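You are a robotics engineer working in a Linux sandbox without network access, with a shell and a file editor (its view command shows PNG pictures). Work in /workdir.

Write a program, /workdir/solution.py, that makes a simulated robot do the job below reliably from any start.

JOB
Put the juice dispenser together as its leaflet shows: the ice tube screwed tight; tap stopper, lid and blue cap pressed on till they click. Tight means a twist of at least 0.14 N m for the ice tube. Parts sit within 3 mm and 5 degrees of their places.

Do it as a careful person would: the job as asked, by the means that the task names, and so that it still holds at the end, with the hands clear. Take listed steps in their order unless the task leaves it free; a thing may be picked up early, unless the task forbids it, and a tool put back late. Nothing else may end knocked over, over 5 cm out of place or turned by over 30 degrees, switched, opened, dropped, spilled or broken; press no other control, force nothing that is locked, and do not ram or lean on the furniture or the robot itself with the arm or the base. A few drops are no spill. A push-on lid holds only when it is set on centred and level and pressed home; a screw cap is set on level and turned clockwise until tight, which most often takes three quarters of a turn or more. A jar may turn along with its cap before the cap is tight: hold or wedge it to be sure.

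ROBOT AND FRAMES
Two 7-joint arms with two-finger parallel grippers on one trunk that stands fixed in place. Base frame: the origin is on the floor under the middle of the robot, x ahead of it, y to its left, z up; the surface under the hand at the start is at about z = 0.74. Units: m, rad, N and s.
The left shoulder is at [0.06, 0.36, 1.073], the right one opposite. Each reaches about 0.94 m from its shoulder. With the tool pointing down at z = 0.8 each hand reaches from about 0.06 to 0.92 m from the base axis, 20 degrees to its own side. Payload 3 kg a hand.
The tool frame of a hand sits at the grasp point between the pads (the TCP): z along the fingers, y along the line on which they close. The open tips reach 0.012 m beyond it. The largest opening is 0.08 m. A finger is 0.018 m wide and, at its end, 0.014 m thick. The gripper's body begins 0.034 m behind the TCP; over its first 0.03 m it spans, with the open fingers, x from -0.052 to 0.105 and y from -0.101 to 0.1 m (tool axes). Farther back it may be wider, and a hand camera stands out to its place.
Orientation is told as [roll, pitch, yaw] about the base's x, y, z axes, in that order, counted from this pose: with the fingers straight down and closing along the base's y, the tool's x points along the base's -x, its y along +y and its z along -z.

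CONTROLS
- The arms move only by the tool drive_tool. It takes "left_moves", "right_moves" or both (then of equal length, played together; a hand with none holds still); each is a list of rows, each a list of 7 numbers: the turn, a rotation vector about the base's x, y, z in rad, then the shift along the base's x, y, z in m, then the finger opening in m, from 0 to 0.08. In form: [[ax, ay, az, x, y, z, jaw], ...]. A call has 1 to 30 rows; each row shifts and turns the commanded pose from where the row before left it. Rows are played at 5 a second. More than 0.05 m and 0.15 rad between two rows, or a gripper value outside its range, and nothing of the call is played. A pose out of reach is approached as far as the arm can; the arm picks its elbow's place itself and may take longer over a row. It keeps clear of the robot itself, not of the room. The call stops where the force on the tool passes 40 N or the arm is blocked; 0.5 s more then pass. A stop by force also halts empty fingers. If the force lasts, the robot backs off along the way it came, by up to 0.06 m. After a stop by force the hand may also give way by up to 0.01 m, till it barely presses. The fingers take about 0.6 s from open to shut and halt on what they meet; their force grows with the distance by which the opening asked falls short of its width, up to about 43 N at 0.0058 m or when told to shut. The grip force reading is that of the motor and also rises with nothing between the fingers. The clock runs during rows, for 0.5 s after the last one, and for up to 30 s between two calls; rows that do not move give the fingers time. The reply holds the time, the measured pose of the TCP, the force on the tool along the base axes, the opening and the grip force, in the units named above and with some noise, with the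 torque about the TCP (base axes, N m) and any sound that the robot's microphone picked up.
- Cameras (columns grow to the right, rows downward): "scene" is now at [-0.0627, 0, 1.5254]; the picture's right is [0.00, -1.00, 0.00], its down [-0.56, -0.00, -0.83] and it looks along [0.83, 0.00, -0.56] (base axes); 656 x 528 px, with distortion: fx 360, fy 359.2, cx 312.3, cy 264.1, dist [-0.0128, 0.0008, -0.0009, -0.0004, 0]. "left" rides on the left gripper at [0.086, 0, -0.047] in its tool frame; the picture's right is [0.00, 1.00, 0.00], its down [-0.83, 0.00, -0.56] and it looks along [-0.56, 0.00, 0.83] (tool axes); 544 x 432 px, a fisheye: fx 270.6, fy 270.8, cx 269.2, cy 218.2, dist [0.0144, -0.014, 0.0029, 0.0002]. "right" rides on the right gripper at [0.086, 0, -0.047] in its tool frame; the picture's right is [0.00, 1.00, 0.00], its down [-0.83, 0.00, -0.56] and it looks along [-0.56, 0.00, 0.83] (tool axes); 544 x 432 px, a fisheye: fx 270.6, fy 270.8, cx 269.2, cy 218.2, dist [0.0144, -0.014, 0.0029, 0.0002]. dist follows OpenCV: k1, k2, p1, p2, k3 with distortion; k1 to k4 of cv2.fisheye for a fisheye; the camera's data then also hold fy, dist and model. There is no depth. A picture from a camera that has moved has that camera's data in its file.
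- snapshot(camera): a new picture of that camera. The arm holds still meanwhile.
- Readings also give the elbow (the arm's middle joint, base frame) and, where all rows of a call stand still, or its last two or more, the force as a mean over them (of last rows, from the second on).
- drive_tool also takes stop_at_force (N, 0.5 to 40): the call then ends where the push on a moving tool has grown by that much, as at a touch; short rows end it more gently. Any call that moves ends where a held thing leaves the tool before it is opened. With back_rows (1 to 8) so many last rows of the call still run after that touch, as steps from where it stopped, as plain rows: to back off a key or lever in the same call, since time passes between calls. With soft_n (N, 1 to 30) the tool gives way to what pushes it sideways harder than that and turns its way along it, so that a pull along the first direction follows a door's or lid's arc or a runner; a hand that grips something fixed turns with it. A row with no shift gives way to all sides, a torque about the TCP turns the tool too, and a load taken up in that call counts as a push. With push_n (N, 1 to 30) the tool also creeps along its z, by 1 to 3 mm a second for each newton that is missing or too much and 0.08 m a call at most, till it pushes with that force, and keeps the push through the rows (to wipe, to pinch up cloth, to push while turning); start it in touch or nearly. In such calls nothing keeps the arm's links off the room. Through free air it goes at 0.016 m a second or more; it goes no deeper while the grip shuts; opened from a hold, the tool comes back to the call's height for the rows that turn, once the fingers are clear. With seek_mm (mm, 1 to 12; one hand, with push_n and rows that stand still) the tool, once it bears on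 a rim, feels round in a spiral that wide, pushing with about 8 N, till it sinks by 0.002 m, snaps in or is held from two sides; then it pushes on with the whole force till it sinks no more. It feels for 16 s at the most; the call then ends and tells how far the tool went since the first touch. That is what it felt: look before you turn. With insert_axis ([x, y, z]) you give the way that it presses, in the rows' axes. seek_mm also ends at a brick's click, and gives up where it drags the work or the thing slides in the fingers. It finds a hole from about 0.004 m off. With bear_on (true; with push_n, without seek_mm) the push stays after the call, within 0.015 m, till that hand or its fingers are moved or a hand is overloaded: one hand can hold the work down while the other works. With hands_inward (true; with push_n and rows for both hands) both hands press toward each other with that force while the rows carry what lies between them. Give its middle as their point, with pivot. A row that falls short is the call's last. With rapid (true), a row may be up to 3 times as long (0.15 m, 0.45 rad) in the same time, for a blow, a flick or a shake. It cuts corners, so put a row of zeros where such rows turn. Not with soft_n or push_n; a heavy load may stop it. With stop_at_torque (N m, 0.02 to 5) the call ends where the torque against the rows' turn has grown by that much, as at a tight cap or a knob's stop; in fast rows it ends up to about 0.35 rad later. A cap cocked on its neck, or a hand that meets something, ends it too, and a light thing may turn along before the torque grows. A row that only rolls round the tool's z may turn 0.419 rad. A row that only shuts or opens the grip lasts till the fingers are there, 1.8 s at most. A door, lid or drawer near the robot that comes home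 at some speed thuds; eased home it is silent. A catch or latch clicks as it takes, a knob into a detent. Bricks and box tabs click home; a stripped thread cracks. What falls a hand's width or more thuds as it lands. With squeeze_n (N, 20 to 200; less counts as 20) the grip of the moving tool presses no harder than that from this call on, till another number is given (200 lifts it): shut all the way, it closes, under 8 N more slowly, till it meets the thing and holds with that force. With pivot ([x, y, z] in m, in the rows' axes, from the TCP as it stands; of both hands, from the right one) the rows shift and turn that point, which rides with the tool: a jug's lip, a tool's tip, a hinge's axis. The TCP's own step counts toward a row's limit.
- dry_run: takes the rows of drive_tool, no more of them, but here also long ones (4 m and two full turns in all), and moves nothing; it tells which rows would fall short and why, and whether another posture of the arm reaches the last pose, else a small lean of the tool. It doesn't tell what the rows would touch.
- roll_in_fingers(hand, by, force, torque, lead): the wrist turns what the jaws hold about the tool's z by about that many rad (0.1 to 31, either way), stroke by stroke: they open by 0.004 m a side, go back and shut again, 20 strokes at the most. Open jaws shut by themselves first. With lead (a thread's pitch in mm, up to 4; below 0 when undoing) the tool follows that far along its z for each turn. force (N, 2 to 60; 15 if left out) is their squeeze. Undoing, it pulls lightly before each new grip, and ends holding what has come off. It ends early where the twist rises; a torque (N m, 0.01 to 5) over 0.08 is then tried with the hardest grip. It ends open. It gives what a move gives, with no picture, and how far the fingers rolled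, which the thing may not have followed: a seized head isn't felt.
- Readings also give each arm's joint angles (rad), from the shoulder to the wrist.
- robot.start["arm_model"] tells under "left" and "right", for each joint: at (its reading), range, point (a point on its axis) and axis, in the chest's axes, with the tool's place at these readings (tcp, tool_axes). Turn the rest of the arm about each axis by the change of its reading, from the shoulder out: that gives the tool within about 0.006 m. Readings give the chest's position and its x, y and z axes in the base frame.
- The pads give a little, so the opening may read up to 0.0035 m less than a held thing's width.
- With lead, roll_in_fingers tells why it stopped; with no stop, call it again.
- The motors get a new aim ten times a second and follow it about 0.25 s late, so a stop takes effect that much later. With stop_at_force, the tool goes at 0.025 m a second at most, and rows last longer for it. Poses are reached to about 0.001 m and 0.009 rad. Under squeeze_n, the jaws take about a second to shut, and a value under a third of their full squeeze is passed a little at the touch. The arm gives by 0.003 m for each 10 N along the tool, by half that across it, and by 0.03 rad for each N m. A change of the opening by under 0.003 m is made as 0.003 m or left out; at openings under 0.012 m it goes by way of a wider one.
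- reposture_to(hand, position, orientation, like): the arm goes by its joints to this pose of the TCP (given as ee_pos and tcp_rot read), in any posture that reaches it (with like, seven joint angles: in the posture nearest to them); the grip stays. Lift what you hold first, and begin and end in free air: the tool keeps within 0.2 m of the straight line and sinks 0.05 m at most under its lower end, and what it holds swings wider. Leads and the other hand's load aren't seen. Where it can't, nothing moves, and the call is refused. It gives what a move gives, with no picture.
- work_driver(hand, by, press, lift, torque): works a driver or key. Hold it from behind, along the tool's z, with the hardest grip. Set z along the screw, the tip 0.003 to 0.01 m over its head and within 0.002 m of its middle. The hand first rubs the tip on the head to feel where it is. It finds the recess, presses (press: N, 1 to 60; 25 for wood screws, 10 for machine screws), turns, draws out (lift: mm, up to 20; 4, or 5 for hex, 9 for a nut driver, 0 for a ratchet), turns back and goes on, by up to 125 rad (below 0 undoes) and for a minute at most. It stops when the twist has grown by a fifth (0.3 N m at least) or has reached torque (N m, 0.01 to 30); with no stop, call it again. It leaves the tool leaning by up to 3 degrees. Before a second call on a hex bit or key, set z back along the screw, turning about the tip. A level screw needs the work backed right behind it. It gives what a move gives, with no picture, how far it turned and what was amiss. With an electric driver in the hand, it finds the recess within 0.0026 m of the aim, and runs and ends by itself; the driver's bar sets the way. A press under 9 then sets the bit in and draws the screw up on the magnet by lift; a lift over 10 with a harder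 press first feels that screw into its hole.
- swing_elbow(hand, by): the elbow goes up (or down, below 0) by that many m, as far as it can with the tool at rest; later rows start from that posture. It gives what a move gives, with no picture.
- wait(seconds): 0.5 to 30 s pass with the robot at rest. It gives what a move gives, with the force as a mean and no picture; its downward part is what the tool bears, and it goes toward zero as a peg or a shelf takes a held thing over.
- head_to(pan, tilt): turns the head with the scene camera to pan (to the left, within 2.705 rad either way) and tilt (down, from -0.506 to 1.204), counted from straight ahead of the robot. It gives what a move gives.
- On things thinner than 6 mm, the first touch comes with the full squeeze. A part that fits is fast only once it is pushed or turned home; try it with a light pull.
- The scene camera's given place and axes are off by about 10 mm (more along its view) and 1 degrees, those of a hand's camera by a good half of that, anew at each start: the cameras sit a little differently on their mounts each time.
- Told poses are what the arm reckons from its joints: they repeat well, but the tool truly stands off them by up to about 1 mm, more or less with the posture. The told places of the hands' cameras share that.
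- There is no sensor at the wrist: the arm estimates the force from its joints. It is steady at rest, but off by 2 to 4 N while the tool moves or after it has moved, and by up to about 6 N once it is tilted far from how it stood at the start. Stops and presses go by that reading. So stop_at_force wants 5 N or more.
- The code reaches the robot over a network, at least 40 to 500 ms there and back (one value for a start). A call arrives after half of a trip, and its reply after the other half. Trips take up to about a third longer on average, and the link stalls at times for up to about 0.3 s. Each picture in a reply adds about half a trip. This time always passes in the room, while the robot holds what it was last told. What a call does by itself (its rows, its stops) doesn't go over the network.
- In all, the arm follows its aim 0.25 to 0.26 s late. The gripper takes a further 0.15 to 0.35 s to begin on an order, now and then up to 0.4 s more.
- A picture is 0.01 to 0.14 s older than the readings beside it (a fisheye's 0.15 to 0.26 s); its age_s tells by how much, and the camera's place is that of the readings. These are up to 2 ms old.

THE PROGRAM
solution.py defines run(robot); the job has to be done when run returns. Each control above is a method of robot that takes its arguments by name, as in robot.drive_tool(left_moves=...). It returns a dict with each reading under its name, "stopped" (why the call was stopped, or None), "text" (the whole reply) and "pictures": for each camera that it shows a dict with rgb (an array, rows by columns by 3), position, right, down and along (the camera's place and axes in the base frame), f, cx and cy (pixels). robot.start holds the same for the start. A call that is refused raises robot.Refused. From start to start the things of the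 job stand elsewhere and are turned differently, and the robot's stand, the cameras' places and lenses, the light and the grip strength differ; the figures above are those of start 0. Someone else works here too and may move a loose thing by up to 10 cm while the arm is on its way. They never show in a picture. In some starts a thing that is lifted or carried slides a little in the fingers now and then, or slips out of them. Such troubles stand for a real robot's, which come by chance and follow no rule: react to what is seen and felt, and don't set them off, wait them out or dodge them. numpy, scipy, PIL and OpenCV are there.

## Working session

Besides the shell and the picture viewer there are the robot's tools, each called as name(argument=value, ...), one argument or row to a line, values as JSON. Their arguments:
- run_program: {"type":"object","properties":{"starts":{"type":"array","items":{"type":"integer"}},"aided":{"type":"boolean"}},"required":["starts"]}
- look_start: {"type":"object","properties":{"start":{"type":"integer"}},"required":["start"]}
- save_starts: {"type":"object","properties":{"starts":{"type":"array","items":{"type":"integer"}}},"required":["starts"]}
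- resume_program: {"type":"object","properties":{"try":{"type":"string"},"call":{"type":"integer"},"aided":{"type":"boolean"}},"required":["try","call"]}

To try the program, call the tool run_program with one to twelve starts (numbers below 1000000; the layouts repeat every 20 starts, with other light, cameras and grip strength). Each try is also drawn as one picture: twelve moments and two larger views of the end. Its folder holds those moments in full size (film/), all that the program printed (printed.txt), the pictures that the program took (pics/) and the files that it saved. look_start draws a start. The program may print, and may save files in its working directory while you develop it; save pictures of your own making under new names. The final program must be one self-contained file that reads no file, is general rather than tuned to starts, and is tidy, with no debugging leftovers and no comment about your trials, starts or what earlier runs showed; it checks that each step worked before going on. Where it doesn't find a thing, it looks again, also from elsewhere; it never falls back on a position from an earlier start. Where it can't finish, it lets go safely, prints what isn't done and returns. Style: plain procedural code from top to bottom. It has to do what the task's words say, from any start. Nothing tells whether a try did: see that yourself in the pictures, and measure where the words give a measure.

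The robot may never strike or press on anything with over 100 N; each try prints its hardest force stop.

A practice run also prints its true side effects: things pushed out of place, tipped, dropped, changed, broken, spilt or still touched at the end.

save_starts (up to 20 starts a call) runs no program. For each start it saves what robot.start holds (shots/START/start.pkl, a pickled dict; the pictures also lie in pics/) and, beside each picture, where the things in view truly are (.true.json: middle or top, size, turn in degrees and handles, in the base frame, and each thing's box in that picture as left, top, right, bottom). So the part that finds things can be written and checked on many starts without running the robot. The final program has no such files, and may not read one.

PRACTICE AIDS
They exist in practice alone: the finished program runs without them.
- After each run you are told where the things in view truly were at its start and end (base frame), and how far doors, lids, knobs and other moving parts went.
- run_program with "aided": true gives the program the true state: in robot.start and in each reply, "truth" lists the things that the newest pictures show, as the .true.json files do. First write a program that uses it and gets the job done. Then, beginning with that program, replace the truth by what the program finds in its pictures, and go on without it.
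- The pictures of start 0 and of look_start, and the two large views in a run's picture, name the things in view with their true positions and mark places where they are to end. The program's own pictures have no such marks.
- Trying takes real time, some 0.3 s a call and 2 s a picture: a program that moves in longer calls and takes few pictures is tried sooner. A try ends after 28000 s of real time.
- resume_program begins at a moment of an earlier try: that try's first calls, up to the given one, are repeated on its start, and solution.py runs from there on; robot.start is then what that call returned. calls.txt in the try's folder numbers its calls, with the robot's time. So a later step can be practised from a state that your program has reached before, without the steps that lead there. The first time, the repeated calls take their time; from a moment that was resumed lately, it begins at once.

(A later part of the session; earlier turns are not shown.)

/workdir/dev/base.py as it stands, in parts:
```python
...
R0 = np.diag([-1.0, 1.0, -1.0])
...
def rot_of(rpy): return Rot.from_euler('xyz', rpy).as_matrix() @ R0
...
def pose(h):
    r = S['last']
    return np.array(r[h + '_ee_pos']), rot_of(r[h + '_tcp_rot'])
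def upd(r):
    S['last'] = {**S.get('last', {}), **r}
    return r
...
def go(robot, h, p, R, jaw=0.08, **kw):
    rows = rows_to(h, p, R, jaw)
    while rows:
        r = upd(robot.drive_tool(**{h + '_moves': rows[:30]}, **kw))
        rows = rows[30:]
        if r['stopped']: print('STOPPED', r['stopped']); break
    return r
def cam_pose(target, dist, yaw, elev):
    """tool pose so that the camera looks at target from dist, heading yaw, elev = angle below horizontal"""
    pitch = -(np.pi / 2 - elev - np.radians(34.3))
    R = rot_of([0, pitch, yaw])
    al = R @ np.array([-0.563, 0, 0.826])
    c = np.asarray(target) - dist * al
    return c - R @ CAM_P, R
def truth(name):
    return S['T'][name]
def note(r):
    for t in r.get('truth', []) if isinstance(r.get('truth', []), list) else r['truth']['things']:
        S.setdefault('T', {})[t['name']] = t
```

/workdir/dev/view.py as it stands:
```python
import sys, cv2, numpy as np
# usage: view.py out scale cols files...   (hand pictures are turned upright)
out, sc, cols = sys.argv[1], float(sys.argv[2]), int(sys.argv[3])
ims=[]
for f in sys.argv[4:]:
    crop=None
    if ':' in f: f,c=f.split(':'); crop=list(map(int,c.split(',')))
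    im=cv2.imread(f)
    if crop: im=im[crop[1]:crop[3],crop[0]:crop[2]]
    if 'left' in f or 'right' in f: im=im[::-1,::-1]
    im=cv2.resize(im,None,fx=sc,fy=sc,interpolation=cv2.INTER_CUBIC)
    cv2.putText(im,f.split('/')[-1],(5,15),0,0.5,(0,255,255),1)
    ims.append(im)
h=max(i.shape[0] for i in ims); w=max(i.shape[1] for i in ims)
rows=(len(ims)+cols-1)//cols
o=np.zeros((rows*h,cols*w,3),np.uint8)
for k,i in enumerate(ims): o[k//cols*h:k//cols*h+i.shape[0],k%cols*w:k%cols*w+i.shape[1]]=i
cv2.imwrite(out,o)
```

View /workdir/dev/a.png

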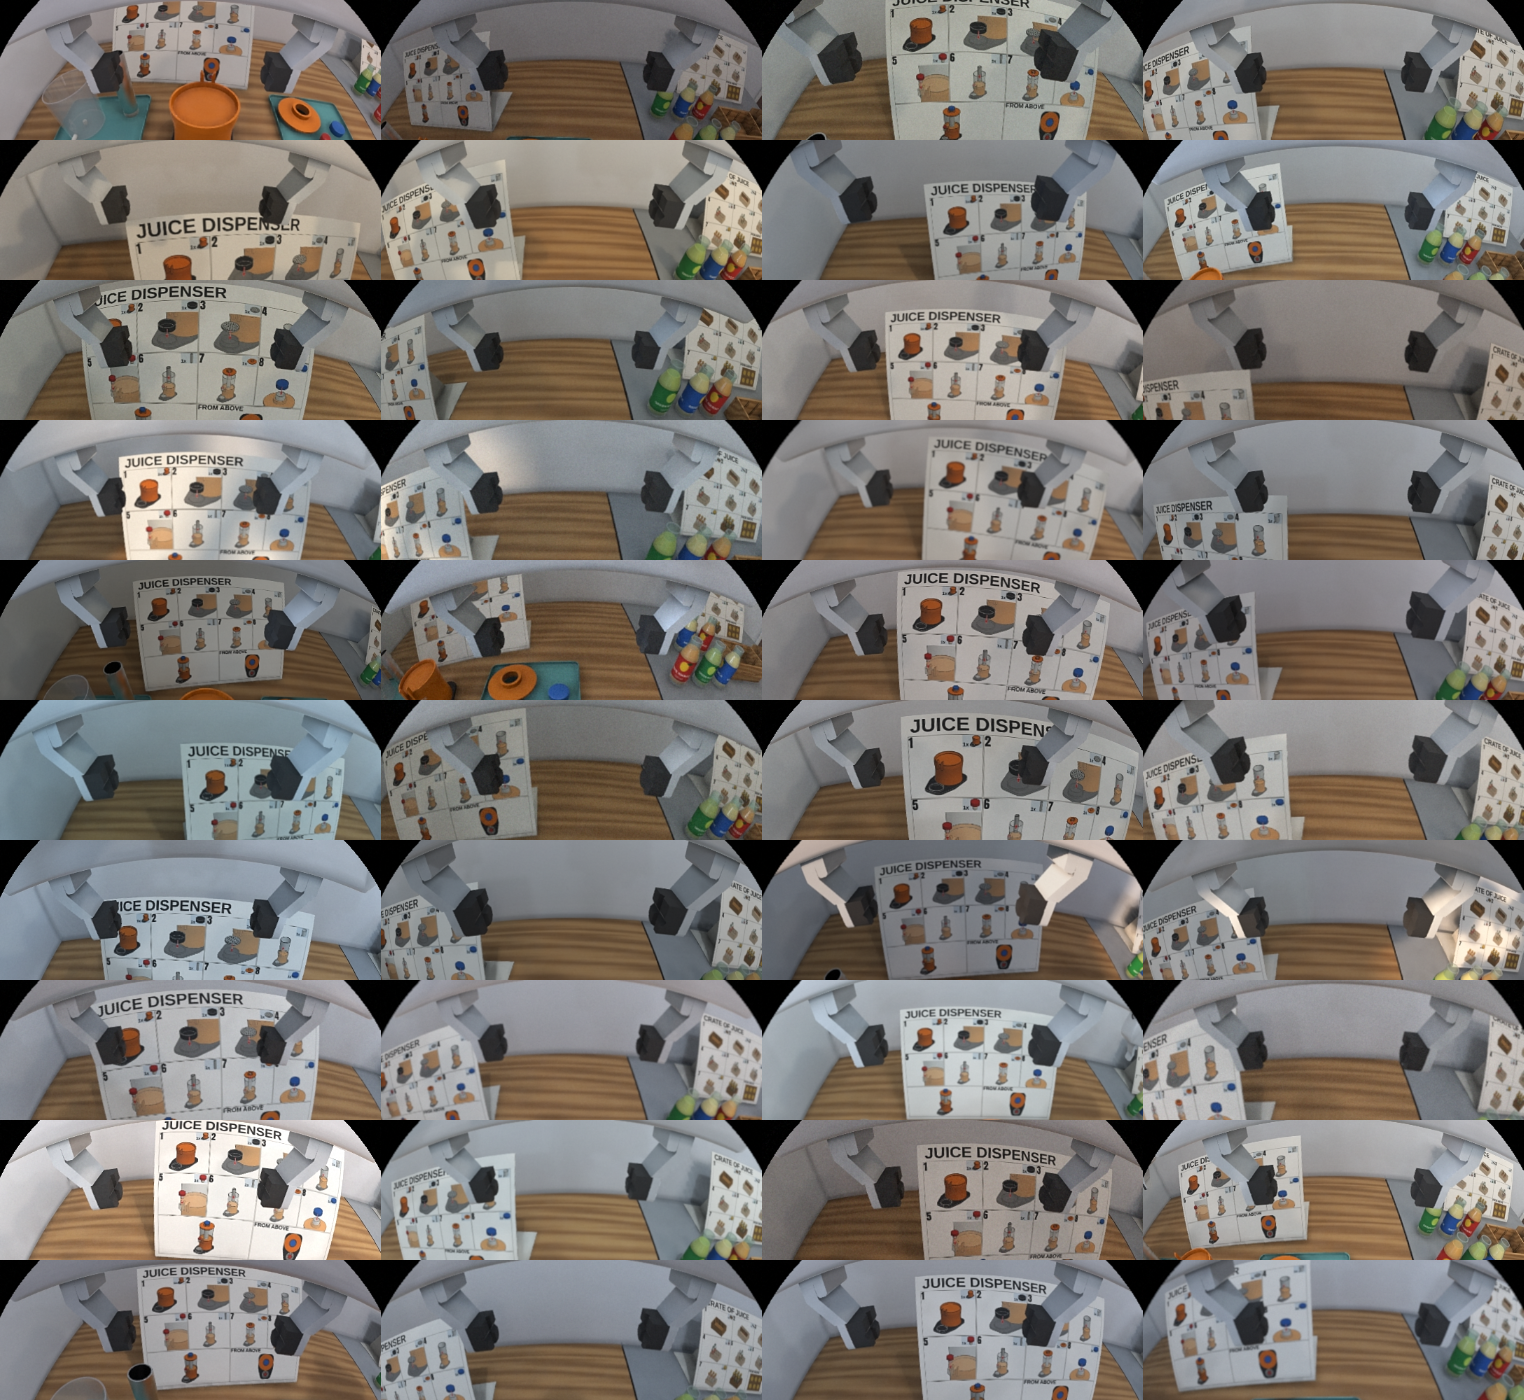

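View /workdir/runs/004_start3/film.png

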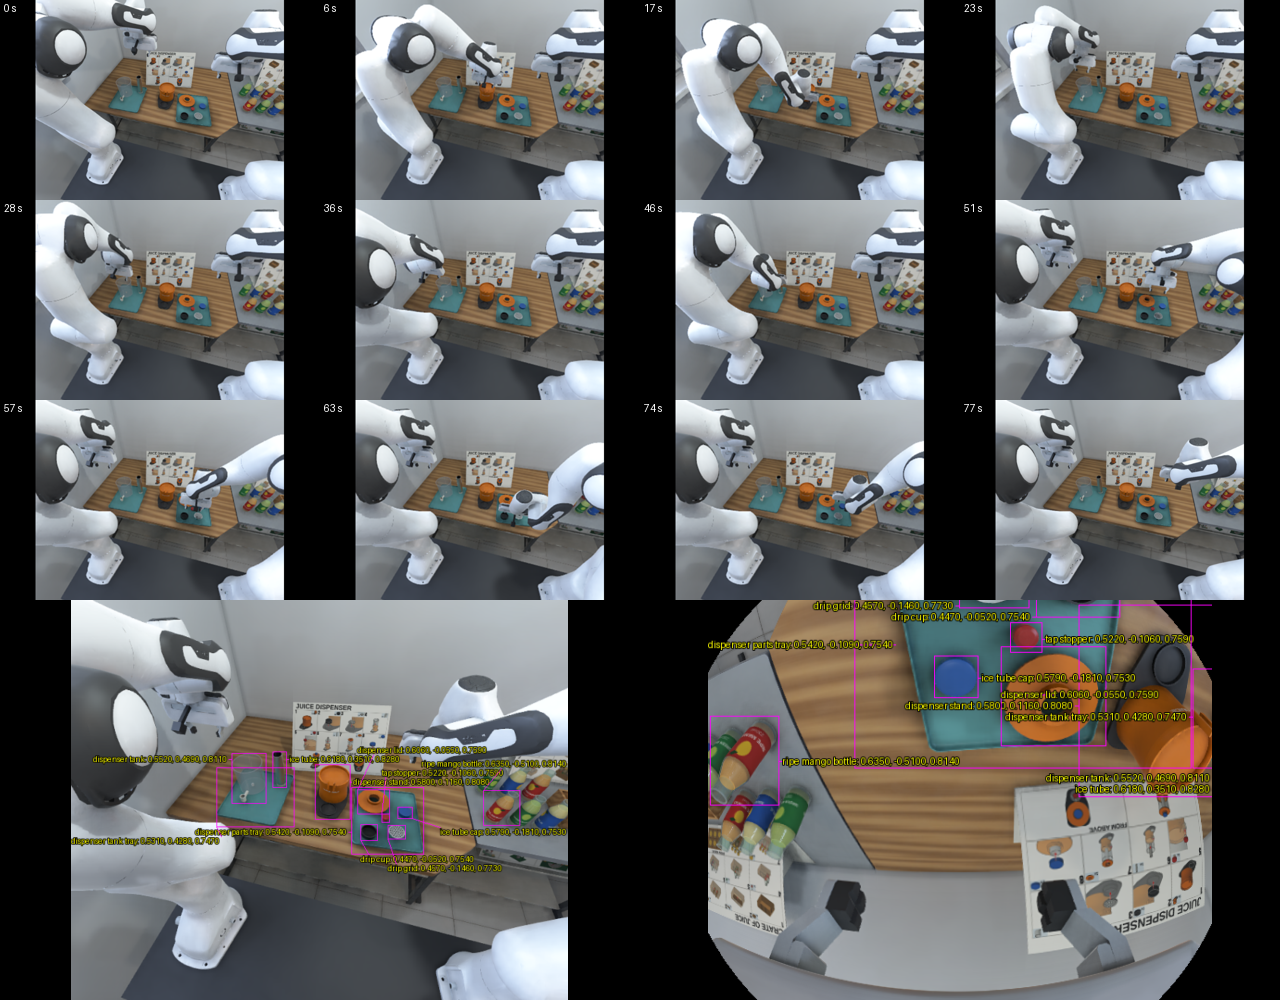

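```bash
cd /workdir; cat > dev/vis.py <<'E'
import numpy as np, cv2, json, glob
from scipy.spatial.transform import Rotation as Rot
from scipy.optimize import least_squares
from scipy.ndimage import map_coordinates, gaussian_filter1d
def load(f):
    d=json.load(open(f[:-4]+'.json'))
    for k in ('position','right','down','along','dist'): d[k]=np.array(d[k],float)
    d['rgb']=cv2.imread(f)[:,:,::-1].copy(); d['file']=f
    d['cam']='left' if 'left' in f.split('/')[-1] else 'right' if 'right' in f.split('/')[-1] else 'scene'
    return d
def frame(p,m):
    A=np.column_stack([p['right'],p['down'],p['along']])
    U,_,V=np.linalg.svd(A); A=U@V
    return p['position']+A@m[:3], A@Rot.from_rotvec(m[3:6]).as_matrix()
def proj(p,m,X):
    c,A=frame(p,m); q=(np.asarray(X)-c)@A; k=p['dist']
    fs=1+(m[6] if len(m)>6 else 0); o=m[7:9] if len(m)>8 else (0,0)
    if p['model']=='fisheye':
        r=np.hypot(q[...,0],q[...,1])+1e-12; t=np.arctan2(r,q[...,2]); t2=t*t
        s=t*(1+t2*(k[0]+t2*(k[1]+t2*(k[2]+t2*k[3]))))/r
        x,y=q[...,0]*s,q[...,1]*s
    else:
        a,b=q[...,0]/q[...,2],q[...,1]/q[...,2]; r2=a*a+b*b
        s=1+r2*(k[0]+r2*(k[1]+r2*k[4]))
        x=a*s+2*k[2]*a*b+k[3]*(r2+2*a*a); y=b*s+k[2]*(r2+2*b*b)+2*k[3]*a*b
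    return np.stack([p['f']*fs*x+p['cx']+o[0],p['fy']*fs*y+p['cy']+o[1]],-1)
def ray(p,m,uv):
    c,A=frame(p,m); uv=np.asarray(uv,float); k=p['dist']
    x=(uv[...,0]-p['cx'])/p['f']; y=(uv[...,1]-p['cy'])/p['fy']
    d=np.hypot(x,y)+1e-12; t=d.copy()
    if p['model']=='fisheye':
        for _ in range(6): t2=t*t; t=d/(1+t2*(k[0]+t2*(k[1]+t2*(k[2]+t2*k[3]))))
        v=np.stack([np.sin(t)*x/d,np.sin(t)*y/d,np.cos(t)],-1)
    else:
        for _ in range(6): t2=t*t; t=d/(1+t2*(k[0]+t2*k[1]))
        v=np.stack([t*x/d,t*y/d,np.ones_like(t)],-1); v/=np.linalg.norm(v,axis=-1,keepdims=True)
    return c,v@A.T
def circ(c,r,n=72,a=None):
    a=np.arange(n)*2*np.pi/n if a is None else a
    return np.asarray(c)+r*np.stack([np.cos(a),np.sin(a),0*a],-1)
def tri(obs):
    M=np.zeros((3,3)); b=np.zeros(3)
    for c,v in obs:
        P=np.eye(3)-np.outer(v,v); M+=P; b+=P@c
    X=np.linalg.solve(M,b)
    return X,[np.linalg.norm(np.cross(X-c,v)) for c,v in obs]
def overlay(p,m,curves,sc=3,crop=None):
    im=cv2.resize(p['rgb'][:,:,::-1],None,fx=sc,fy=sc,interpolation=cv2.INTER_CUBIC)
    allu=[]
    for X in curves:
        u=(proj(p,m,X)+0.5)*sc-0.5; allu.append(u)
        for q in u:
            if np.all(np.abs(q)<1e4): cv2.circle(im,(int(round(q[0]*4)),int(round(q[1]*4))),4,(0,255,0),-1,cv2.LINE_AA,2)
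    if crop:
        u=np.vstack(allu); lo=np.maximum(u.min(0)-crop,0).astype(int); hi=(u.max(0)+crop).astype(int)
        im=im[lo[1]:hi[1],lo[0]:hi[0]]
    return im[::-1,::-1].copy() if p['cam']!='scene' else im
def tile(ims,cols,out,maxw=1800):
    h=max(i.shape[0] for i in ims); w=max(i.shape[1] for i in ims); rows=(len(ims)+cols-1)//cols
    o=np.zeros((rows*h,cols*w,3),np.uint8)
    for k,i in enumerate(ims): o[k//cols*h:k//cols*h+i.shape[0],k%cols*w:k%cols*w+i.shape[1]]=i
    if o.shape[1]>maxw: o=cv2.resize(o,None,fx=maxw/o.shape[1],fy=maxw/o.shape[1],interpolation=cv2.INTER_AREA)
    cv2.imwrite(out,o)
E
cat > dev/ba.py <<'E'
import sys; sys.path.insert(0,'dev')
from vis import *
def calib(pics,full=False):
    sift=cv2.SIFT_create(contrastThreshold=0.01); F=[]
    for p in pics:
        g=cv2.cvtColor(p['rgb'],cv2.COLOR_RGB2GRAY); g=cv2.resize(g,None,fx=2,fy=2,interpolation=cv2.INTER_CUBIC)
        k,d=sift.detectAndCompute(g,None); u=(np.array([x.pt for x in k])-0.25+0.5)/2-0.5
        F.append((u,d))
    M=[]
    for i in range(len(pics)):
        for j in range(i):
            ms=[a for a,b in cv2.BFMatcher().knnMatch(F[i][1],F[j][1],k=2) if a.distance<0.7*b.distance]
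            ui=F[i][0][[a.queryIdx for a in ms]]; uj=F[j][0][[a.trainIdx for a in ms]]
            ok=np.linalg.norm(ui-uj,axis=1)>4
            if ok.sum()>3: M.append((i,j,ui[ok],uj[ok]))
    def res(x):
        out=[]
        for i,j,ui,uj in M:
            P=[]
            for p in (pics[i],pics[j]):
                q=dict(p)
                if len(x)>6: q['f']=p['f']*(1+x[6]); q['fy']=p['fy']*(1+x[6]); q['cx']=p['cx']+x[7]*270; q['cy']=p['cy']+x[8]*270
                P.append(q)
            ci,vi=ray(P[0],x,ui); cj,vj=ray(P[1],x,uj); b=(ci-cj)/np.linalg.norm(ci-cj)
            ni=np.cross(b,vi); nj=np.cross(b,vj)
            out.append(270*np.sum(ni*vj,1)/np.sqrt((ni**2).sum(1)+(nj**2).sum(1)))
        return np.concatenate(out)
    x=np.zeros(9 if full else 6)
    for fs in (5,2,0.7,0.4): s=least_squares(res,x,loss='cauchy',f_scale=fs,x_scale=0.01); x=s.x
    r=res(x); print(len(r),(abs(r)<1).sum(),np.median(abs(r)),x.round(4))
    return x
if __name__=='__main__':
    for h in ('left','right'):
        pics=[load(f) for f in sorted(glob.glob(f'{sys.argv[1]}/pics/*_{h}.png'))]
        if len(pics)>3: calib(pics); calib(pics,True)
E
python3 dev/ba.py runs/004_start3; python3 dev/ba.py runs/003_start7
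```

```text
2301 1102 1.4483947055490094 [0.0248 0.     0.0136 0.0008 0.0031 0.0057]
2301 1104 1.4695220343472022 [ 0.0185  0.0005  0.0139 -0.0027  0.005   0.0053 -0.0007  0.0018  0.004 ]
1198 309 19.788804280122825 [-0.0123 -0.0008 -0.0053  0.0016 -0.0073  0.0103]
1198 313 19.731691547523642 [-0.0022 -0.0011 -0.0058  0.0048 -0.0045  0.0094  0.0042  0.0019 -0.0042]
2489 1932 0.28172210180467366 [ 0.0211 -0.0002 -0.0159  0.0059 -0.0048 -0.0096]
2489 1930 0.2795710711731919 [ 0.0199 -0.0005 -0.0156  0.0066 -0.0042 -0.0096  0.      0.0007 -0.0008]
```

```bash
cd /workdir; cat dev/base.py > solution.py; cat >> solution.py <<'E'
def run(robot):
    upd(robot.start); note(robot.start)
    def look(h,t,d,yaw,el):
        p,R=cam_pose(t,d,np.radians(yaw),np.radians(el))
        r=go(robot,h,p,R); robot.wait(seconds=0.5)
        r=upd(robot.snapshot(camera=h)); q=r['pictures'][h]; pp,RR=pose(h)
        print(h,d,yaw,el,p.round(3),r[h+'_ee_pos'],(RR.T@(q['position']-pp)).round(4))
    def up(h):
        p,R=pose(h); go(robot,h,[p[0],p[1],1.04],R)
    st=np.array(truth('dispenser stand')['centre']); tk=np.array(truth('dispenser tank')['centre']); tb=np.array(truth('ice tube')['centre'])
    sp=np.array(truth('tap stopper')['centre'])
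    # gripper outline
    go(robot,'right',[0.5,-0.15,1.05],R0)
    look('left',[0.48,-0.15,1.12],0.33,-90,10)
    r=upd(robot.snapshot(camera='scene'))
    look('left',[0.48,-0.15,1.10],0.30,-60,5)
    go(robot,'right',[0.5,-0.15,1.05],rot_of([0,0,0]),jaw=0.0)
    look('left',[0.48,-0.15,1.10],0.30,-100,5)
    go(robot,'left',[0.5,0.25,1.1],R0)
    go(robot,'right',[0.5,-0.4,1.1],R0)
    for yaw,el,d in [(-70,60,0.24),(-30,45,0.24),(0,75,0.22),(40,45,0.24),(80,65,0.24),(0,50,0.2)]:
        look('left',st+[0,0,0.03],d,yaw,el)
    up('left')
    for yaw,el,d in [(-60,65,0.26),(0,50,0.26),(60,65,0.26)]:
        look('left',tk+[0,0,0.0],d,yaw,el)
    go(robot,'left',[0.45,0.5,1.1],R0)
    for yaw,el,d in [(-70,60,0.24),(-30,45,0.2),(0,75,0.22),(40,45,0.2),(80,65,0.24),(0,50,0.17)]:
        look('right',sp,d,yaw,el)
    up('right')
E
```

```text
(no output)
```

run_program(
  starts=[3],
  aided=true,
)

```text
start 3: the program crashed; ended at 7 s after 4 calls; force stops 0; side effects: none; picture: runs/005_start3/film.png
truly, at the start (base frame, m): dispenser stand middle [0.58, 0.116, 0.808], turned -90.0 degrees; drip cup middle [0.447, -0.052, 0.754], turned -85.0 degrees; drip grid middle [0.457, -0.146, 0.773], turned -85.0 degrees; dispenser tank middle [0.552, 0.469, 0.811], turned -88.0 degrees; tap stopper middle [0.522, -0.106, 0.759], turned -85.0 degrees; ice tube middle [0.618, 0.351, 0.828], turned -88.0 degrees; dispenser lid middle [0.606, -0.055, 0.759], turned -85.0 degrees; ice tube cap middle [0.579, -0.181, 0.753], turned -85.0 degrees; dispenser parts tray middle [0.542, -0.109, 0.754], turned -85.0 degrees; dispenser tank tray middle [0.531, 0.428, 0.747], turned -88.0 degrees; dispenser leaflet middle [0.849, 0.141, 0.873], turned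 -81.0 degrees
truly, at the end (base frame, m): dispenser stand middle [0.58, 0.116, 0.808], turned -90.0 degrees; drip cup middle [0.447, -0.052, 0.754], turned -85.0 degrees; drip grid middle [0.457, -0.146, 0.773], turned -85.0 degrees; dispenser tank middle [0.552, 0.469, 0.811], turned -88.0 degrees; tap stopper middle [0.522, -0.106, 0.759], turned -85.0 degrees; ice tube middle [0.618, 0.351, 0.828], turned -88.0 degrees; dispenser lid middle [0.606, -0.055, 0.759], turned -85.0 degrees; ice tube cap middle [0.579, -0.181, 0.753], turned -85.0 degrees; dispenser parts tray middle [0.542, -0.109, 0.754], turned -85.0 degrees
Traceback (most recent call last):
  File "solution.py", line 52, in run
    look('left',[0.48,-0.15,1.12],0.33,-90,10)
    ~~~~^^^^^^^^^^^^^^^^^^^^^^^^^^^^^^^^^^^^^^
  File "solution.py", line 45, in look
    print(h,d,yaw,el,p.round(3),r[h+'_ee_pos'],(RR.T@(q['position']-pp)).round(4))
                                ~^^^^^^^^^^^^^
KeyError: 'left_ee_pos'
```

```bash
cd /workdir; sed -i "s/p.round(3),r\[h+'_ee_pos'\],(RR/p.round(3),pp,(RR/" solution.py
```

```text
(no output)
```

run_program(
  starts=[3],
  aided=true,
)

```text
start 3: the program ran to its end; ended at 92 s after 62 calls; force stops 0; side effects: none; picture: runs/006_start3/film.png
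truly, at the start (base frame, m): dispenser stand middle [0.58, 0.116, 0.808], turned -90.0 degrees; drip cup middle [0.447, -0.052, 0.754], turned -85.0 degrees; drip grid middle [0.457, -0.146, 0.773], turned -85.0 degrees; dispenser tank middle [0.552, 0.469, 0.811], turned -88.0 degrees; tap stopper middle [0.522, -0.106, 0.759], turned -85.0 degrees; ice tube middle [0.618, 0.351, 0.828], turned -88.0 degrees; dispenser lid middle [0.606, -0.055, 0.759], turned -85.0 degrees; ice tube cap middle [0.579, -0.181, 0.753], turned -85.0 degrees; dispenser parts tray middle [0.542, -0.109, 0.754], turned -85.0 degrees; dispenser tank tray middle [0.531, 0.428, 0.747], turned -88.0 degrees; dispenser leaflet middle [0.849, 0.141, 0.873], turned -81.0 degrees
truly, at the end (base frame, m): dispenser stand middle [0.58, 0.116, 0.808], turned -90.0 degrees; drip cup middle [0.447, -0.052, 0.754], turned -85.0 degrees; drip grid middle [0.457, -0.146, 0.773], turned -85.0 degrees; dispenser tank middle [0.552, 0.469, 0.811], turned -88.0 degrees; tap stopper middle [0.522, -0.106, 0.759], turned -85.0 degrees; ice tube middle [0.618, 0.351, 0.828], turned -88.0 degrees; dispenser lid middle [0.606, -0.055, 0.759], turned -85.0 degrees; ice tube cap middle [0.579, -0.181, 0.753], turned -85.0 degrees; dispenser parts tray middle [0.542, -0.109, 0.754], turned -85.0 degrees; dispenser tank tray middle [0.531, 0.428, 0.747], turned -88.0 degrees
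left 0.33 -90 10 [0.48  0.081 1.206] [0.4809 0.0808 1.2063] [ 0.0865 -0.0009 -0.0472]
left 0.3 -60 5 [0.376 0.03  1.163] [0.3758 0.0308 1.162 ] [ 0.0858  0.0006 -0.0475]
left 0.3 -100 5 [0.516 0.055 1.163] [0.5159 0.055  1.1628] [ 0.0859 -0.0004 -0.0473]
left 0.24 -70 60 [0.567 0.151 0.992] [0.5664 0.1509 0.9929] [ 0.0863 -0.0001 -0.0463]
left 0.24 -30 45 [0.514 0.154 0.977] [0.514  0.1542 0.9772] [ 0.0861  0.0001 -0.0471]
left 0.22 0 75 [0.589 0.116 0.978] [0.5887 0.1158 0.9778] [ 0.0855  0.0007 -0.0466]
left 0.24 40 45 [0.522 0.067 0.977] [0.5217 0.0668 0.9782] [ 0.0855  0.0007 -0.0469]
left 0.24 80 65 [0.576 0.092 0.995] [0.576  0.0928 0.9949] [ 0.0855  0.0005 -0.0468]
left 0.2 0 50 [0.542 0.116 0.953] [0.5422 0.1152 0.9528] [ 0.0864  0.0001 -0.0466]
left 0.26 -60 65 [0.536 0.497 0.986] [0.537  0.496  0.9874] [ 0.0858 -0.0001 -0.0465]
left 0.26 0 50 [0.475 0.469 0.972] [0.475  0.4695 0.972 ] [ 0.0859  0.0007 -0.0465]
left 0.26 60 65 [0.536 0.441 0.986] [0.5354 0.4412 0.9861] [ 0.0853 -0.     -0.0468]
right 0.24 -70 60 [ 0.509 -0.071  0.913] [ 0.5091 -0.0732  0.9142] [ 0.0845 -0.0002 -0.0475]
right 0.2 -30 45 [ 0.48  -0.082  0.87 ] [ 0.4801 -0.0818  0.8705] [ 0.0848 -0.0009 -0.0475]
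right 0.22 0 75 [ 0.531 -0.106  0.899] [ 0.5298 -0.1048  0.8986] [ 0.0854 -0.0015 -0.0471]
right 0.2 40 45 [ 0.485 -0.137  0.87 ] [ 0.4849 -0.1366  0.87  ] [ 0.0864 -0.0012 -0.0472]
right 0.24 80 65 [ 0.518 -0.13   0.916] [ 0.5184 -0.1295  0.9158] [ 0.0874 -0.0005 -0.047 ]
right 0.17 0 50 [ 0.503 -0.106  0.851] [ 0.5028 -0.1063  0.8507] [ 0.0853 -0.0015 -0.0472]
```

```bash
cd /workdir; P=runs/006_start3/pics; F=($(ls $P/*.png | grep -v 000_)); echo ${F[@]##*/}; python3 dev/view.py dev/a.png 1.6 2 ${F[@]:0:4}; cat > /tmp/x.py <<'E'
import sys; sys.path.insert(0,'dev')
from ba import *
for h in ('left','right'):
    fs=sorted(glob.glob(f'runs/006_start3/pics/*_{h}.png'))
    if h=='left': fs=fs[4:]
    pics=[load(f) for f in fs+sorted(glob.glob(f'runs/004_start3/pics/*_{h}.png'))[1:]]
    calib(pics); calib(pics,True)
E
python3 /tmp/x.py
```

```text
005_left.png 006_scene.png 009_left.png 014_left.png 021_left.png 025_left.png 028_left.png 032_left.png 036_left.png 039_left.png 045_left.png 048_left.png 052_left.png 057_right.png 061_right.png 065_right.png 068_right.png 072_right.png 076_right.png
10249 5549 0.5952998313614659 [ 0.0005 -0.0002  0.0138  0.002   0.0041  0.0048]
10249 5547 0.5904898864948752 [ 0.0007  0.0001  0.0147  0.0009  0.007   0.0045 -0.0021  0.0033  0.0017]
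5128 1420 14.306736259631258 [ 0.0047 -0.0013 -0.0058  0.0014 -0.0073  0.0103]
5128 1420 14.301015724561015 [ 0.0046 -0.0015 -0.0059  0.0028 -0.0088  0.0104 -0.0001 -0.0017 -0.0019]
```

View /workdir/dev/a.png

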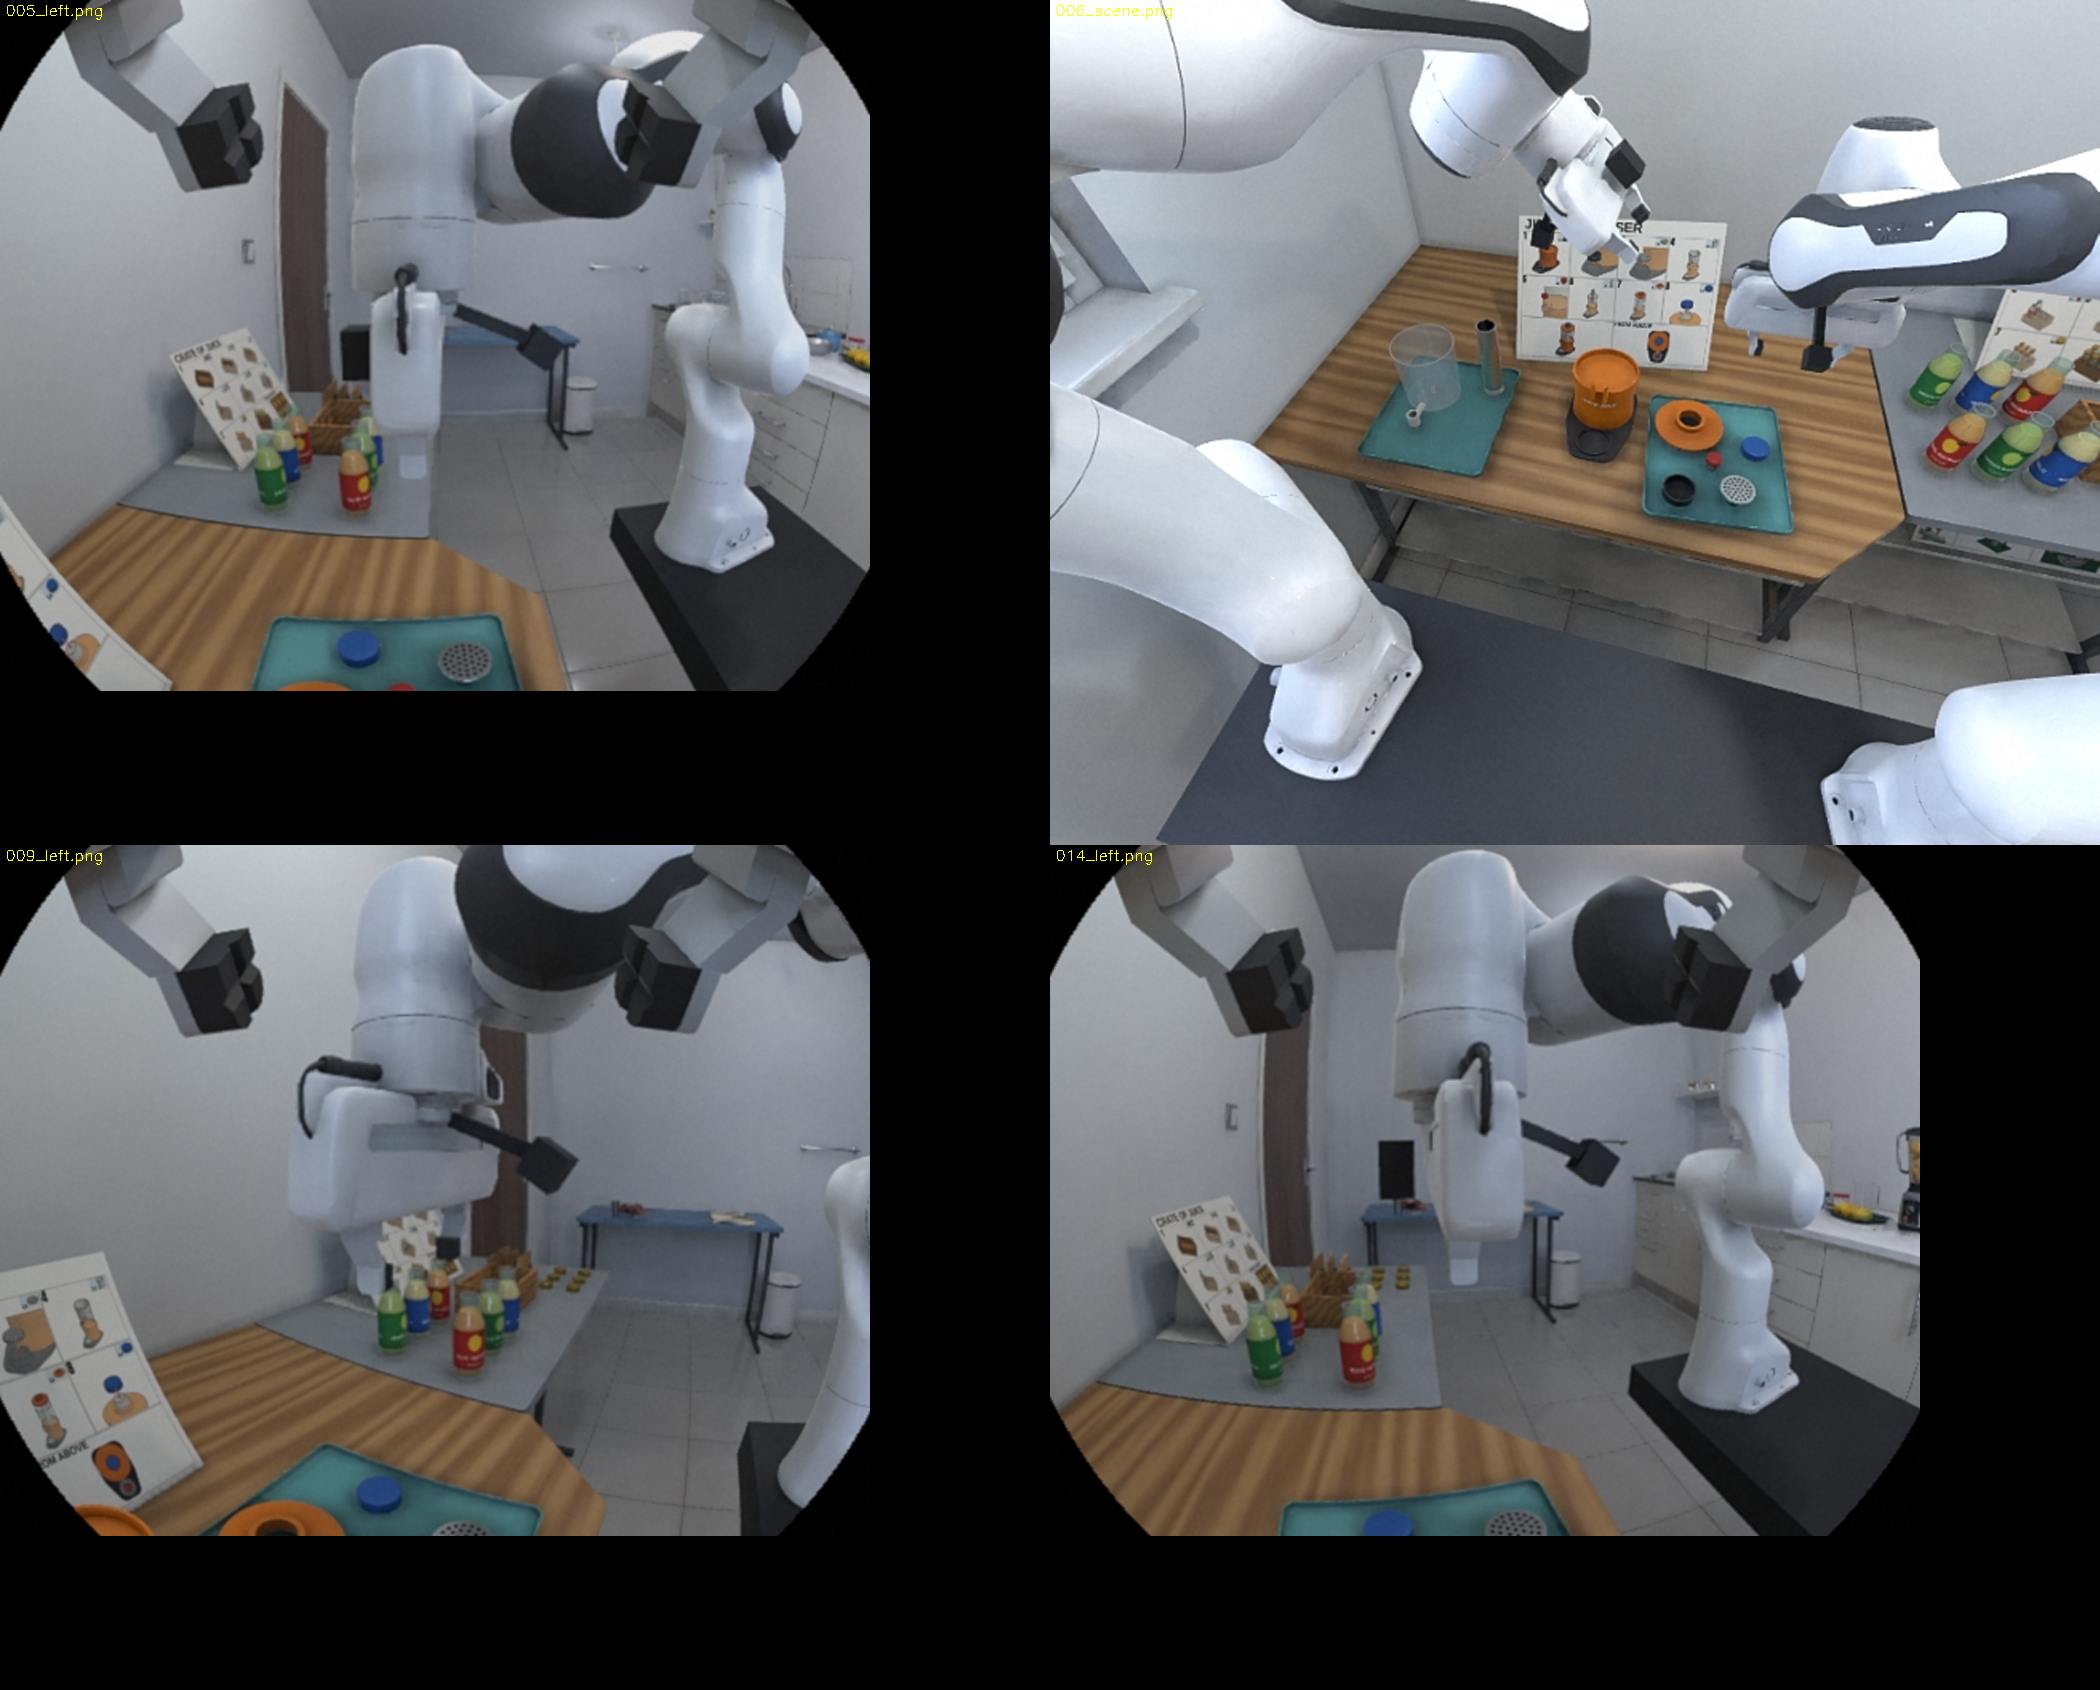

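```bash
cd /workdir; cat > dev/geo.py <<'E'
import sys; sys.path.insert(0,'dev')
from vis import *
from scipy.optimize import minimize
from scipy.ndimage import maximum_filter
M={'left':np.array([0.0005,-0.0002,0.0138,0.002,0.0041,0.0048]),'right':np.array([0.0047,-0.0013,-0.0058,0.0014,-0.0073,0.0103])}
def prep(p):
    im=np.sqrt(p['rgb'].astype(np.float32))*16
    im=cv2.GaussianBlur(im,(0,0),0.6)
    p['gx']=cv2.Sobel(im,cv2.CV_32F,1,0)/8; p['gy']=cv2.Sobel(im,cv2.CV_32F,0,1)/8
    return p
def samp(im,u):
    sh=u.shape[:-1]; u=u.reshape(-1,2).astype(np.float32); out=[]
    n=len(u); pad=(-n)%1000; u=np.vstack([u,np.zeros((pad,2),np.float32)]).reshape(-1,1000,2)
    return cv2.remap(im,u,None,cv2.INTER_CUBIC).reshape(-1,3)[:n].reshape(*sh,3)
def strength(pics,c,r,z,n=60,M=M):
    a=np.arange(n)*2*np.pi/n; tot=0
    r=np.asarray(r)[...,None]; z=np.asarray(z)[...,None]
    for p in pics:
        f=lambda a: proj(p,M[p['cam']],np.stack([c[0]+r*np.cos(a),c[1]+r*np.sin(a),z+0*a],-1))
        u=f(a); t=f(a+0.01)-u; t/=np.linalg.norm(t,axis=-1,keepdims=True)+1e-12
        g=samp(p['gx'],u)*t[...,1:]-samp(p['gy'],u)*t[...,:1]
        tot=tot+np.sqrt(np.linalg.norm(g,axis=-1)).mean(-1)
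    return tot/len(pics)
def profile(name,pics,c,rr,zr,top=7):
    R,Z=np.meshgrid(np.arange(*rr,0.0005),np.arange(*zr,0.0005))
    for it in range(2):
        H=strength(pics,c,R,Z,40); k=np.unravel_index(H.argmax(),H.shape)
        s=minimize(lambda x:-strength(pics,x[:2]/1000,x[2]/1000,x[3]/1000),np.array([c[0],c[1],R[k],Z[k]])*1000,method='Powell',options=dict(xtol=0.01,direc=np.eye(4)*0.5),bounds=[(v*1000-4,v*1000+4) for v in (c[0],c[1],R[k],Z[k])]); c=s.x[:2]/1000
    H=strength(pics,c,R,Z); pk=np.argwhere((H==maximum_filter(H,3)))
    pk=sorted(pk,key=lambda k:-H[tuple(k)])[:top]
    print(name,c.round(4))
    out=[]
    for k in pk:
        k=tuple(k); s=minimize(lambda x:-strength(pics,c,x[0]/1000,x[1]/1000),[R[k]*1000,Z[k]*1000],method='Nelder-Mead',options=dict(initial_simplex=np.array([R[k],Z[k]])*1000+np.array([[0,0],[.3,0],[0,.3]]),xatol=0.02))
        out.append('r %.1f z %.1f (%.2f)'%(s.x[0],s.x[1]-740,-s.fun))
    print('    ','; '.join(out))
    im=cv2.resize(cv2.applyColorMap(np.uint8(255*(H-H.min())/(H.max()-H.min()))[::-1],cv2.COLORMAP_TURBO),None,fx=3,fy=3,interpolation=cv2.INTER_NEAREST)
    cv2.putText(im,name,(2,12),0,0.45,(255,255,255),1)
    return im
L=lambda run,h,ks:[prep(load(f'runs/{run}/pics/{k:03d}_{h}.png')) for k in ks]
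if __name__=='__main__':
    st=L('006_start3','left',[21,25,28,32,36,39])+L('004_start3','left',[4,9,14,19])
    tk=L('006_start3','left',[45,48,52])+L('004_start3','left',[25,30,34,41,46])
    pt=L('006_start3','right',[57,61,65,68,72,76])+L('004_start3','right',[53,58,63,67,72,77])
    ims=[profile('stand',st,[0.615,0.116],(0.045,0.075),(0.83,0.875)),
    profile('standfoot',st,[0.615,0.116],(0.045,0.075),(0.74,0.77),3),
    profile('ring',st,[0.521,0.116],(0.02,0.04),(0.74,0.77),5),
    profile('tanktop',tk,[0.575,0.470],(0.05,0.07),(0.865,0.89),3),
    profile('tankbot',tk,[0.575,0.470],(0.045,0.07),(0.735,0.76),3),
    profile('stud',tk,[0.575,0.470],(0.002,0.012),(0.74,0.77),3),
    profile('tap',tk,[0.481,0.466],(0.003,0.02),(0.74,0.79),5),
    profile('tube',tk,[0.618,0.351],(0.012,0.025),(0.90,0.92),3),
    profile('lid',pt,[0.606,-0.055],(0.015,0.07),(0.74,0.78)),
    profile('cup',pt,[0.447,-0.052],(0.02,0.035),(0.74,0.77),4),
    profile('grid',pt,[0.457,-0.146],(0.02,0.035),(0.76,0.785),4),
    profile('stopper',pt,[0.522,-0.106],(0.005,0.02),(0.74,0.785),5),
    profile('cap',pt,[0.579,-0.181],(0.018,0.03),(0.74,0.77),4)]
    tile(ims,5,'dev/a.png',1400)
E
time python3 dev/geo.py
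```

```text
stand [0.6149 0.1173]
     r 58.3 z 113.5 (4.56); r 62.0 z 113.5 (4.38); r 55.9 z 103.9 (3.36); r 62.1 z 99.3 (2.96); r 63.1 z 104.5 (2.87); r 62.9 z 102.2 (2.83); r 55.8 z 108.8 (2.67)
standfoot [0.6152 0.1172]
     r 60.9 z 11.9 (2.70); r 67.3 z 7.2 (1.87); r 66.9 z 27.8 (1.85)
ring [0.5178 0.1169]
     r 30.5 z 16.5 (4.38); r 31.2 z 14.1 (4.28); r 29.0 z 11.2 (3.85); r 29.0 z 11.2 (3.85); r 30.9 z 8.1 (3.70)
tanktop [0.5745 0.4707]
     r 62.0 z 137.5 (3.43); r 58.9 z 136.7 (2.77); r 60.6 z 134.0 (2.40)
tankbot [0.5741 0.4707]
     r 55.1 z 7.7 (2.54); r 53.1 z 10.4 (1.93); r 51.8 z 4.6 (1.52)
stud [0.5743 0.4706]
     r 4.9 z 20.0 (3.97); r 5.9 z 8.7 (2.43); r 3.9 z 1.4 (2.25)
tap [0.4774 0.4676]
     r 8.4 z 41.2 (6.33); r 11.7 z 41.3 (5.45); r 10.5 z 46.0 (4.40); r 11.1 z 35.9 (4.07); r 6.1 z 30.4 (4.06)
tube [0.6177 0.3519]
     r 16.7 z 170.9 (5.48); r 10.6 z 162.8 (2.25); r 13.0 z 162.5 (1.95)
lid [ 0.6065 -0.0568]
     r 21.0 z 34.0 (7.20); r 65.2 z 18.0 (5.55); r 28.0 z 33.9 (4.26); r 25.2 z 31.5 (3.93); r 27.7 z 21.9 (3.94); r 20.8 z 16.0 (3.59); r 18.1 z 26.9 (3.27)
cup [ 0.4479 -0.0534]
     r 25.7 z 23.9 (4.80); r 28.9 z 24.0 (3.26); r 27.3 z 4.6 (2.82); r 25.2 z 8.4 (2.80)
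grid [ 0.458  -0.1475]
     r 28.8 z 38.3 (4.71); r 20.1 z 39.0 (3.92); r 23.3 z 39.1 (3.87); r 29.1 z 34.6 (3.13)
stopper [ 0.5228 -0.1069]
     r 13.9 z 31.5 (4.54); r 14.3 z 20.5 (3.29); r 10.0 z 3.0 (2.67); r 11.1 z 12.4 (2.66); r 14.2 z 8.7 (2.45)
cap [ 0.579  -0.1823]
     r 24.6 z 19.5 (3.93); r 24.5 z 3.9 (3.15); r 26.6 z 27.5 (1.84); r 29.2 z 2.9 (1.77)
real	0m18.937s
user	0m19.371s
sys	0m0.440s
```

```bash
cd /workdir; cat >> dev/base.py <<'E'
def rz(a): return Rot.from_rotvec([0,0,a]).as_matrix()
def uv(a): return np.array([np.cos(a),np.sin(a),0])
UP=np.array([0,0,1.0])
def down(heading,tilt=0.0): return rot_of([0,-tilt,heading])
def show(tag,r,h):
    extra=[l for l in r['text'].split('\n') if not l.startswith(('left','right','chest','head','clock'))]
    print(tag,'t',r.get('clock'),r[h+'_ee_pos'],r[h+'_tcp_rot'],'F',r[h+'_wrist_force'],'M',r[h+'_moment'],'open',r[h+'_opening'],r[h+'_grip_force'],r['stopped'],extra)
def drive(robot,h,rows,**kw):
    return upd(robot.drive_tool(**{h+'_moves':[[float(v) for v in r] for r in rows]},**kw))
def tr(robot,*names,cam='scene'):
    r=robot.snapshot(camera=cam); note(r)
    for n in names:
        t=truth(n); print('   ',n,t['centre'],t['yaw'],t['tilt'],t['foot_top_z'],{k:v for k,v in t.items() if k not in('name','centre','yaw','tilt','foot_top_z','size','box','handles')})
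def stand_pose():
    t=truth('dispenser stand'); a=np.radians(t['yaw']-90); c=np.array(t['centre']); c[2]=0.74
    return c-0.035*uv(a),a
E
cat dev/base.py > solution.py; cat >> solution.py <<'E'
def run(robot):
    upd(robot.start); note(robot.start); h='left'
    go(robot,'right',[0.45,-0.4,1.1],R0)
    c,a=stand_pose(); print(c,np.degrees(a))
    turn=(np.pi-a+np.pi)%(2*np.pi)-np.pi
    hd=-turn/2
    g=c+0.060*uv(hd+np.pi/2)
    show('above',go(robot,h,g+0.2*UP,down(hd),0.035),h)
    show('down',go(robot,h,g+0.1185*UP,down(hd),0.035),h)
    show('wait',upd(robot.wait(seconds=0.5)),h)
    show('shut',drive(robot,h,[[0,0,0,0,0,0,0]]),h)
    tr(robot,'dispenser stand',cam=h)
    show('lift',drive(robot,h,[[0,0,0,0,0,0.005,0]]*4),h)
    show('wait',upd(robot.wait(seconds=1)),h)
    tr(robot,'dispenser stand',cam=h)
    show('lower',drive(robot,h,[[0,0,0,0,0,-0.005,0]]*4),h)
    tr(robot,'dispenser stand')
    mid=c+0.035*uv(a)
    for k in range(3):
        p,R=pose(h); pv=mid-p; pv[2]=0
        show('turn',drive(robot,h,[[0,0,turn/30,0,0,0,0]]*10,pivot=list(map(float,pv))),h)
        tr(robot,'dispenser stand')
    show('open',drive(robot,h,[[0,0,0,0,0,0,0.03]]),h)
    show('up',drive(robot,h,[[0,0,0,0,0,0.04,0.03]]*3),h)
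    tr(robot,'dispenser stand','dispenser parts tray')
E
```

```text
(no output)
```

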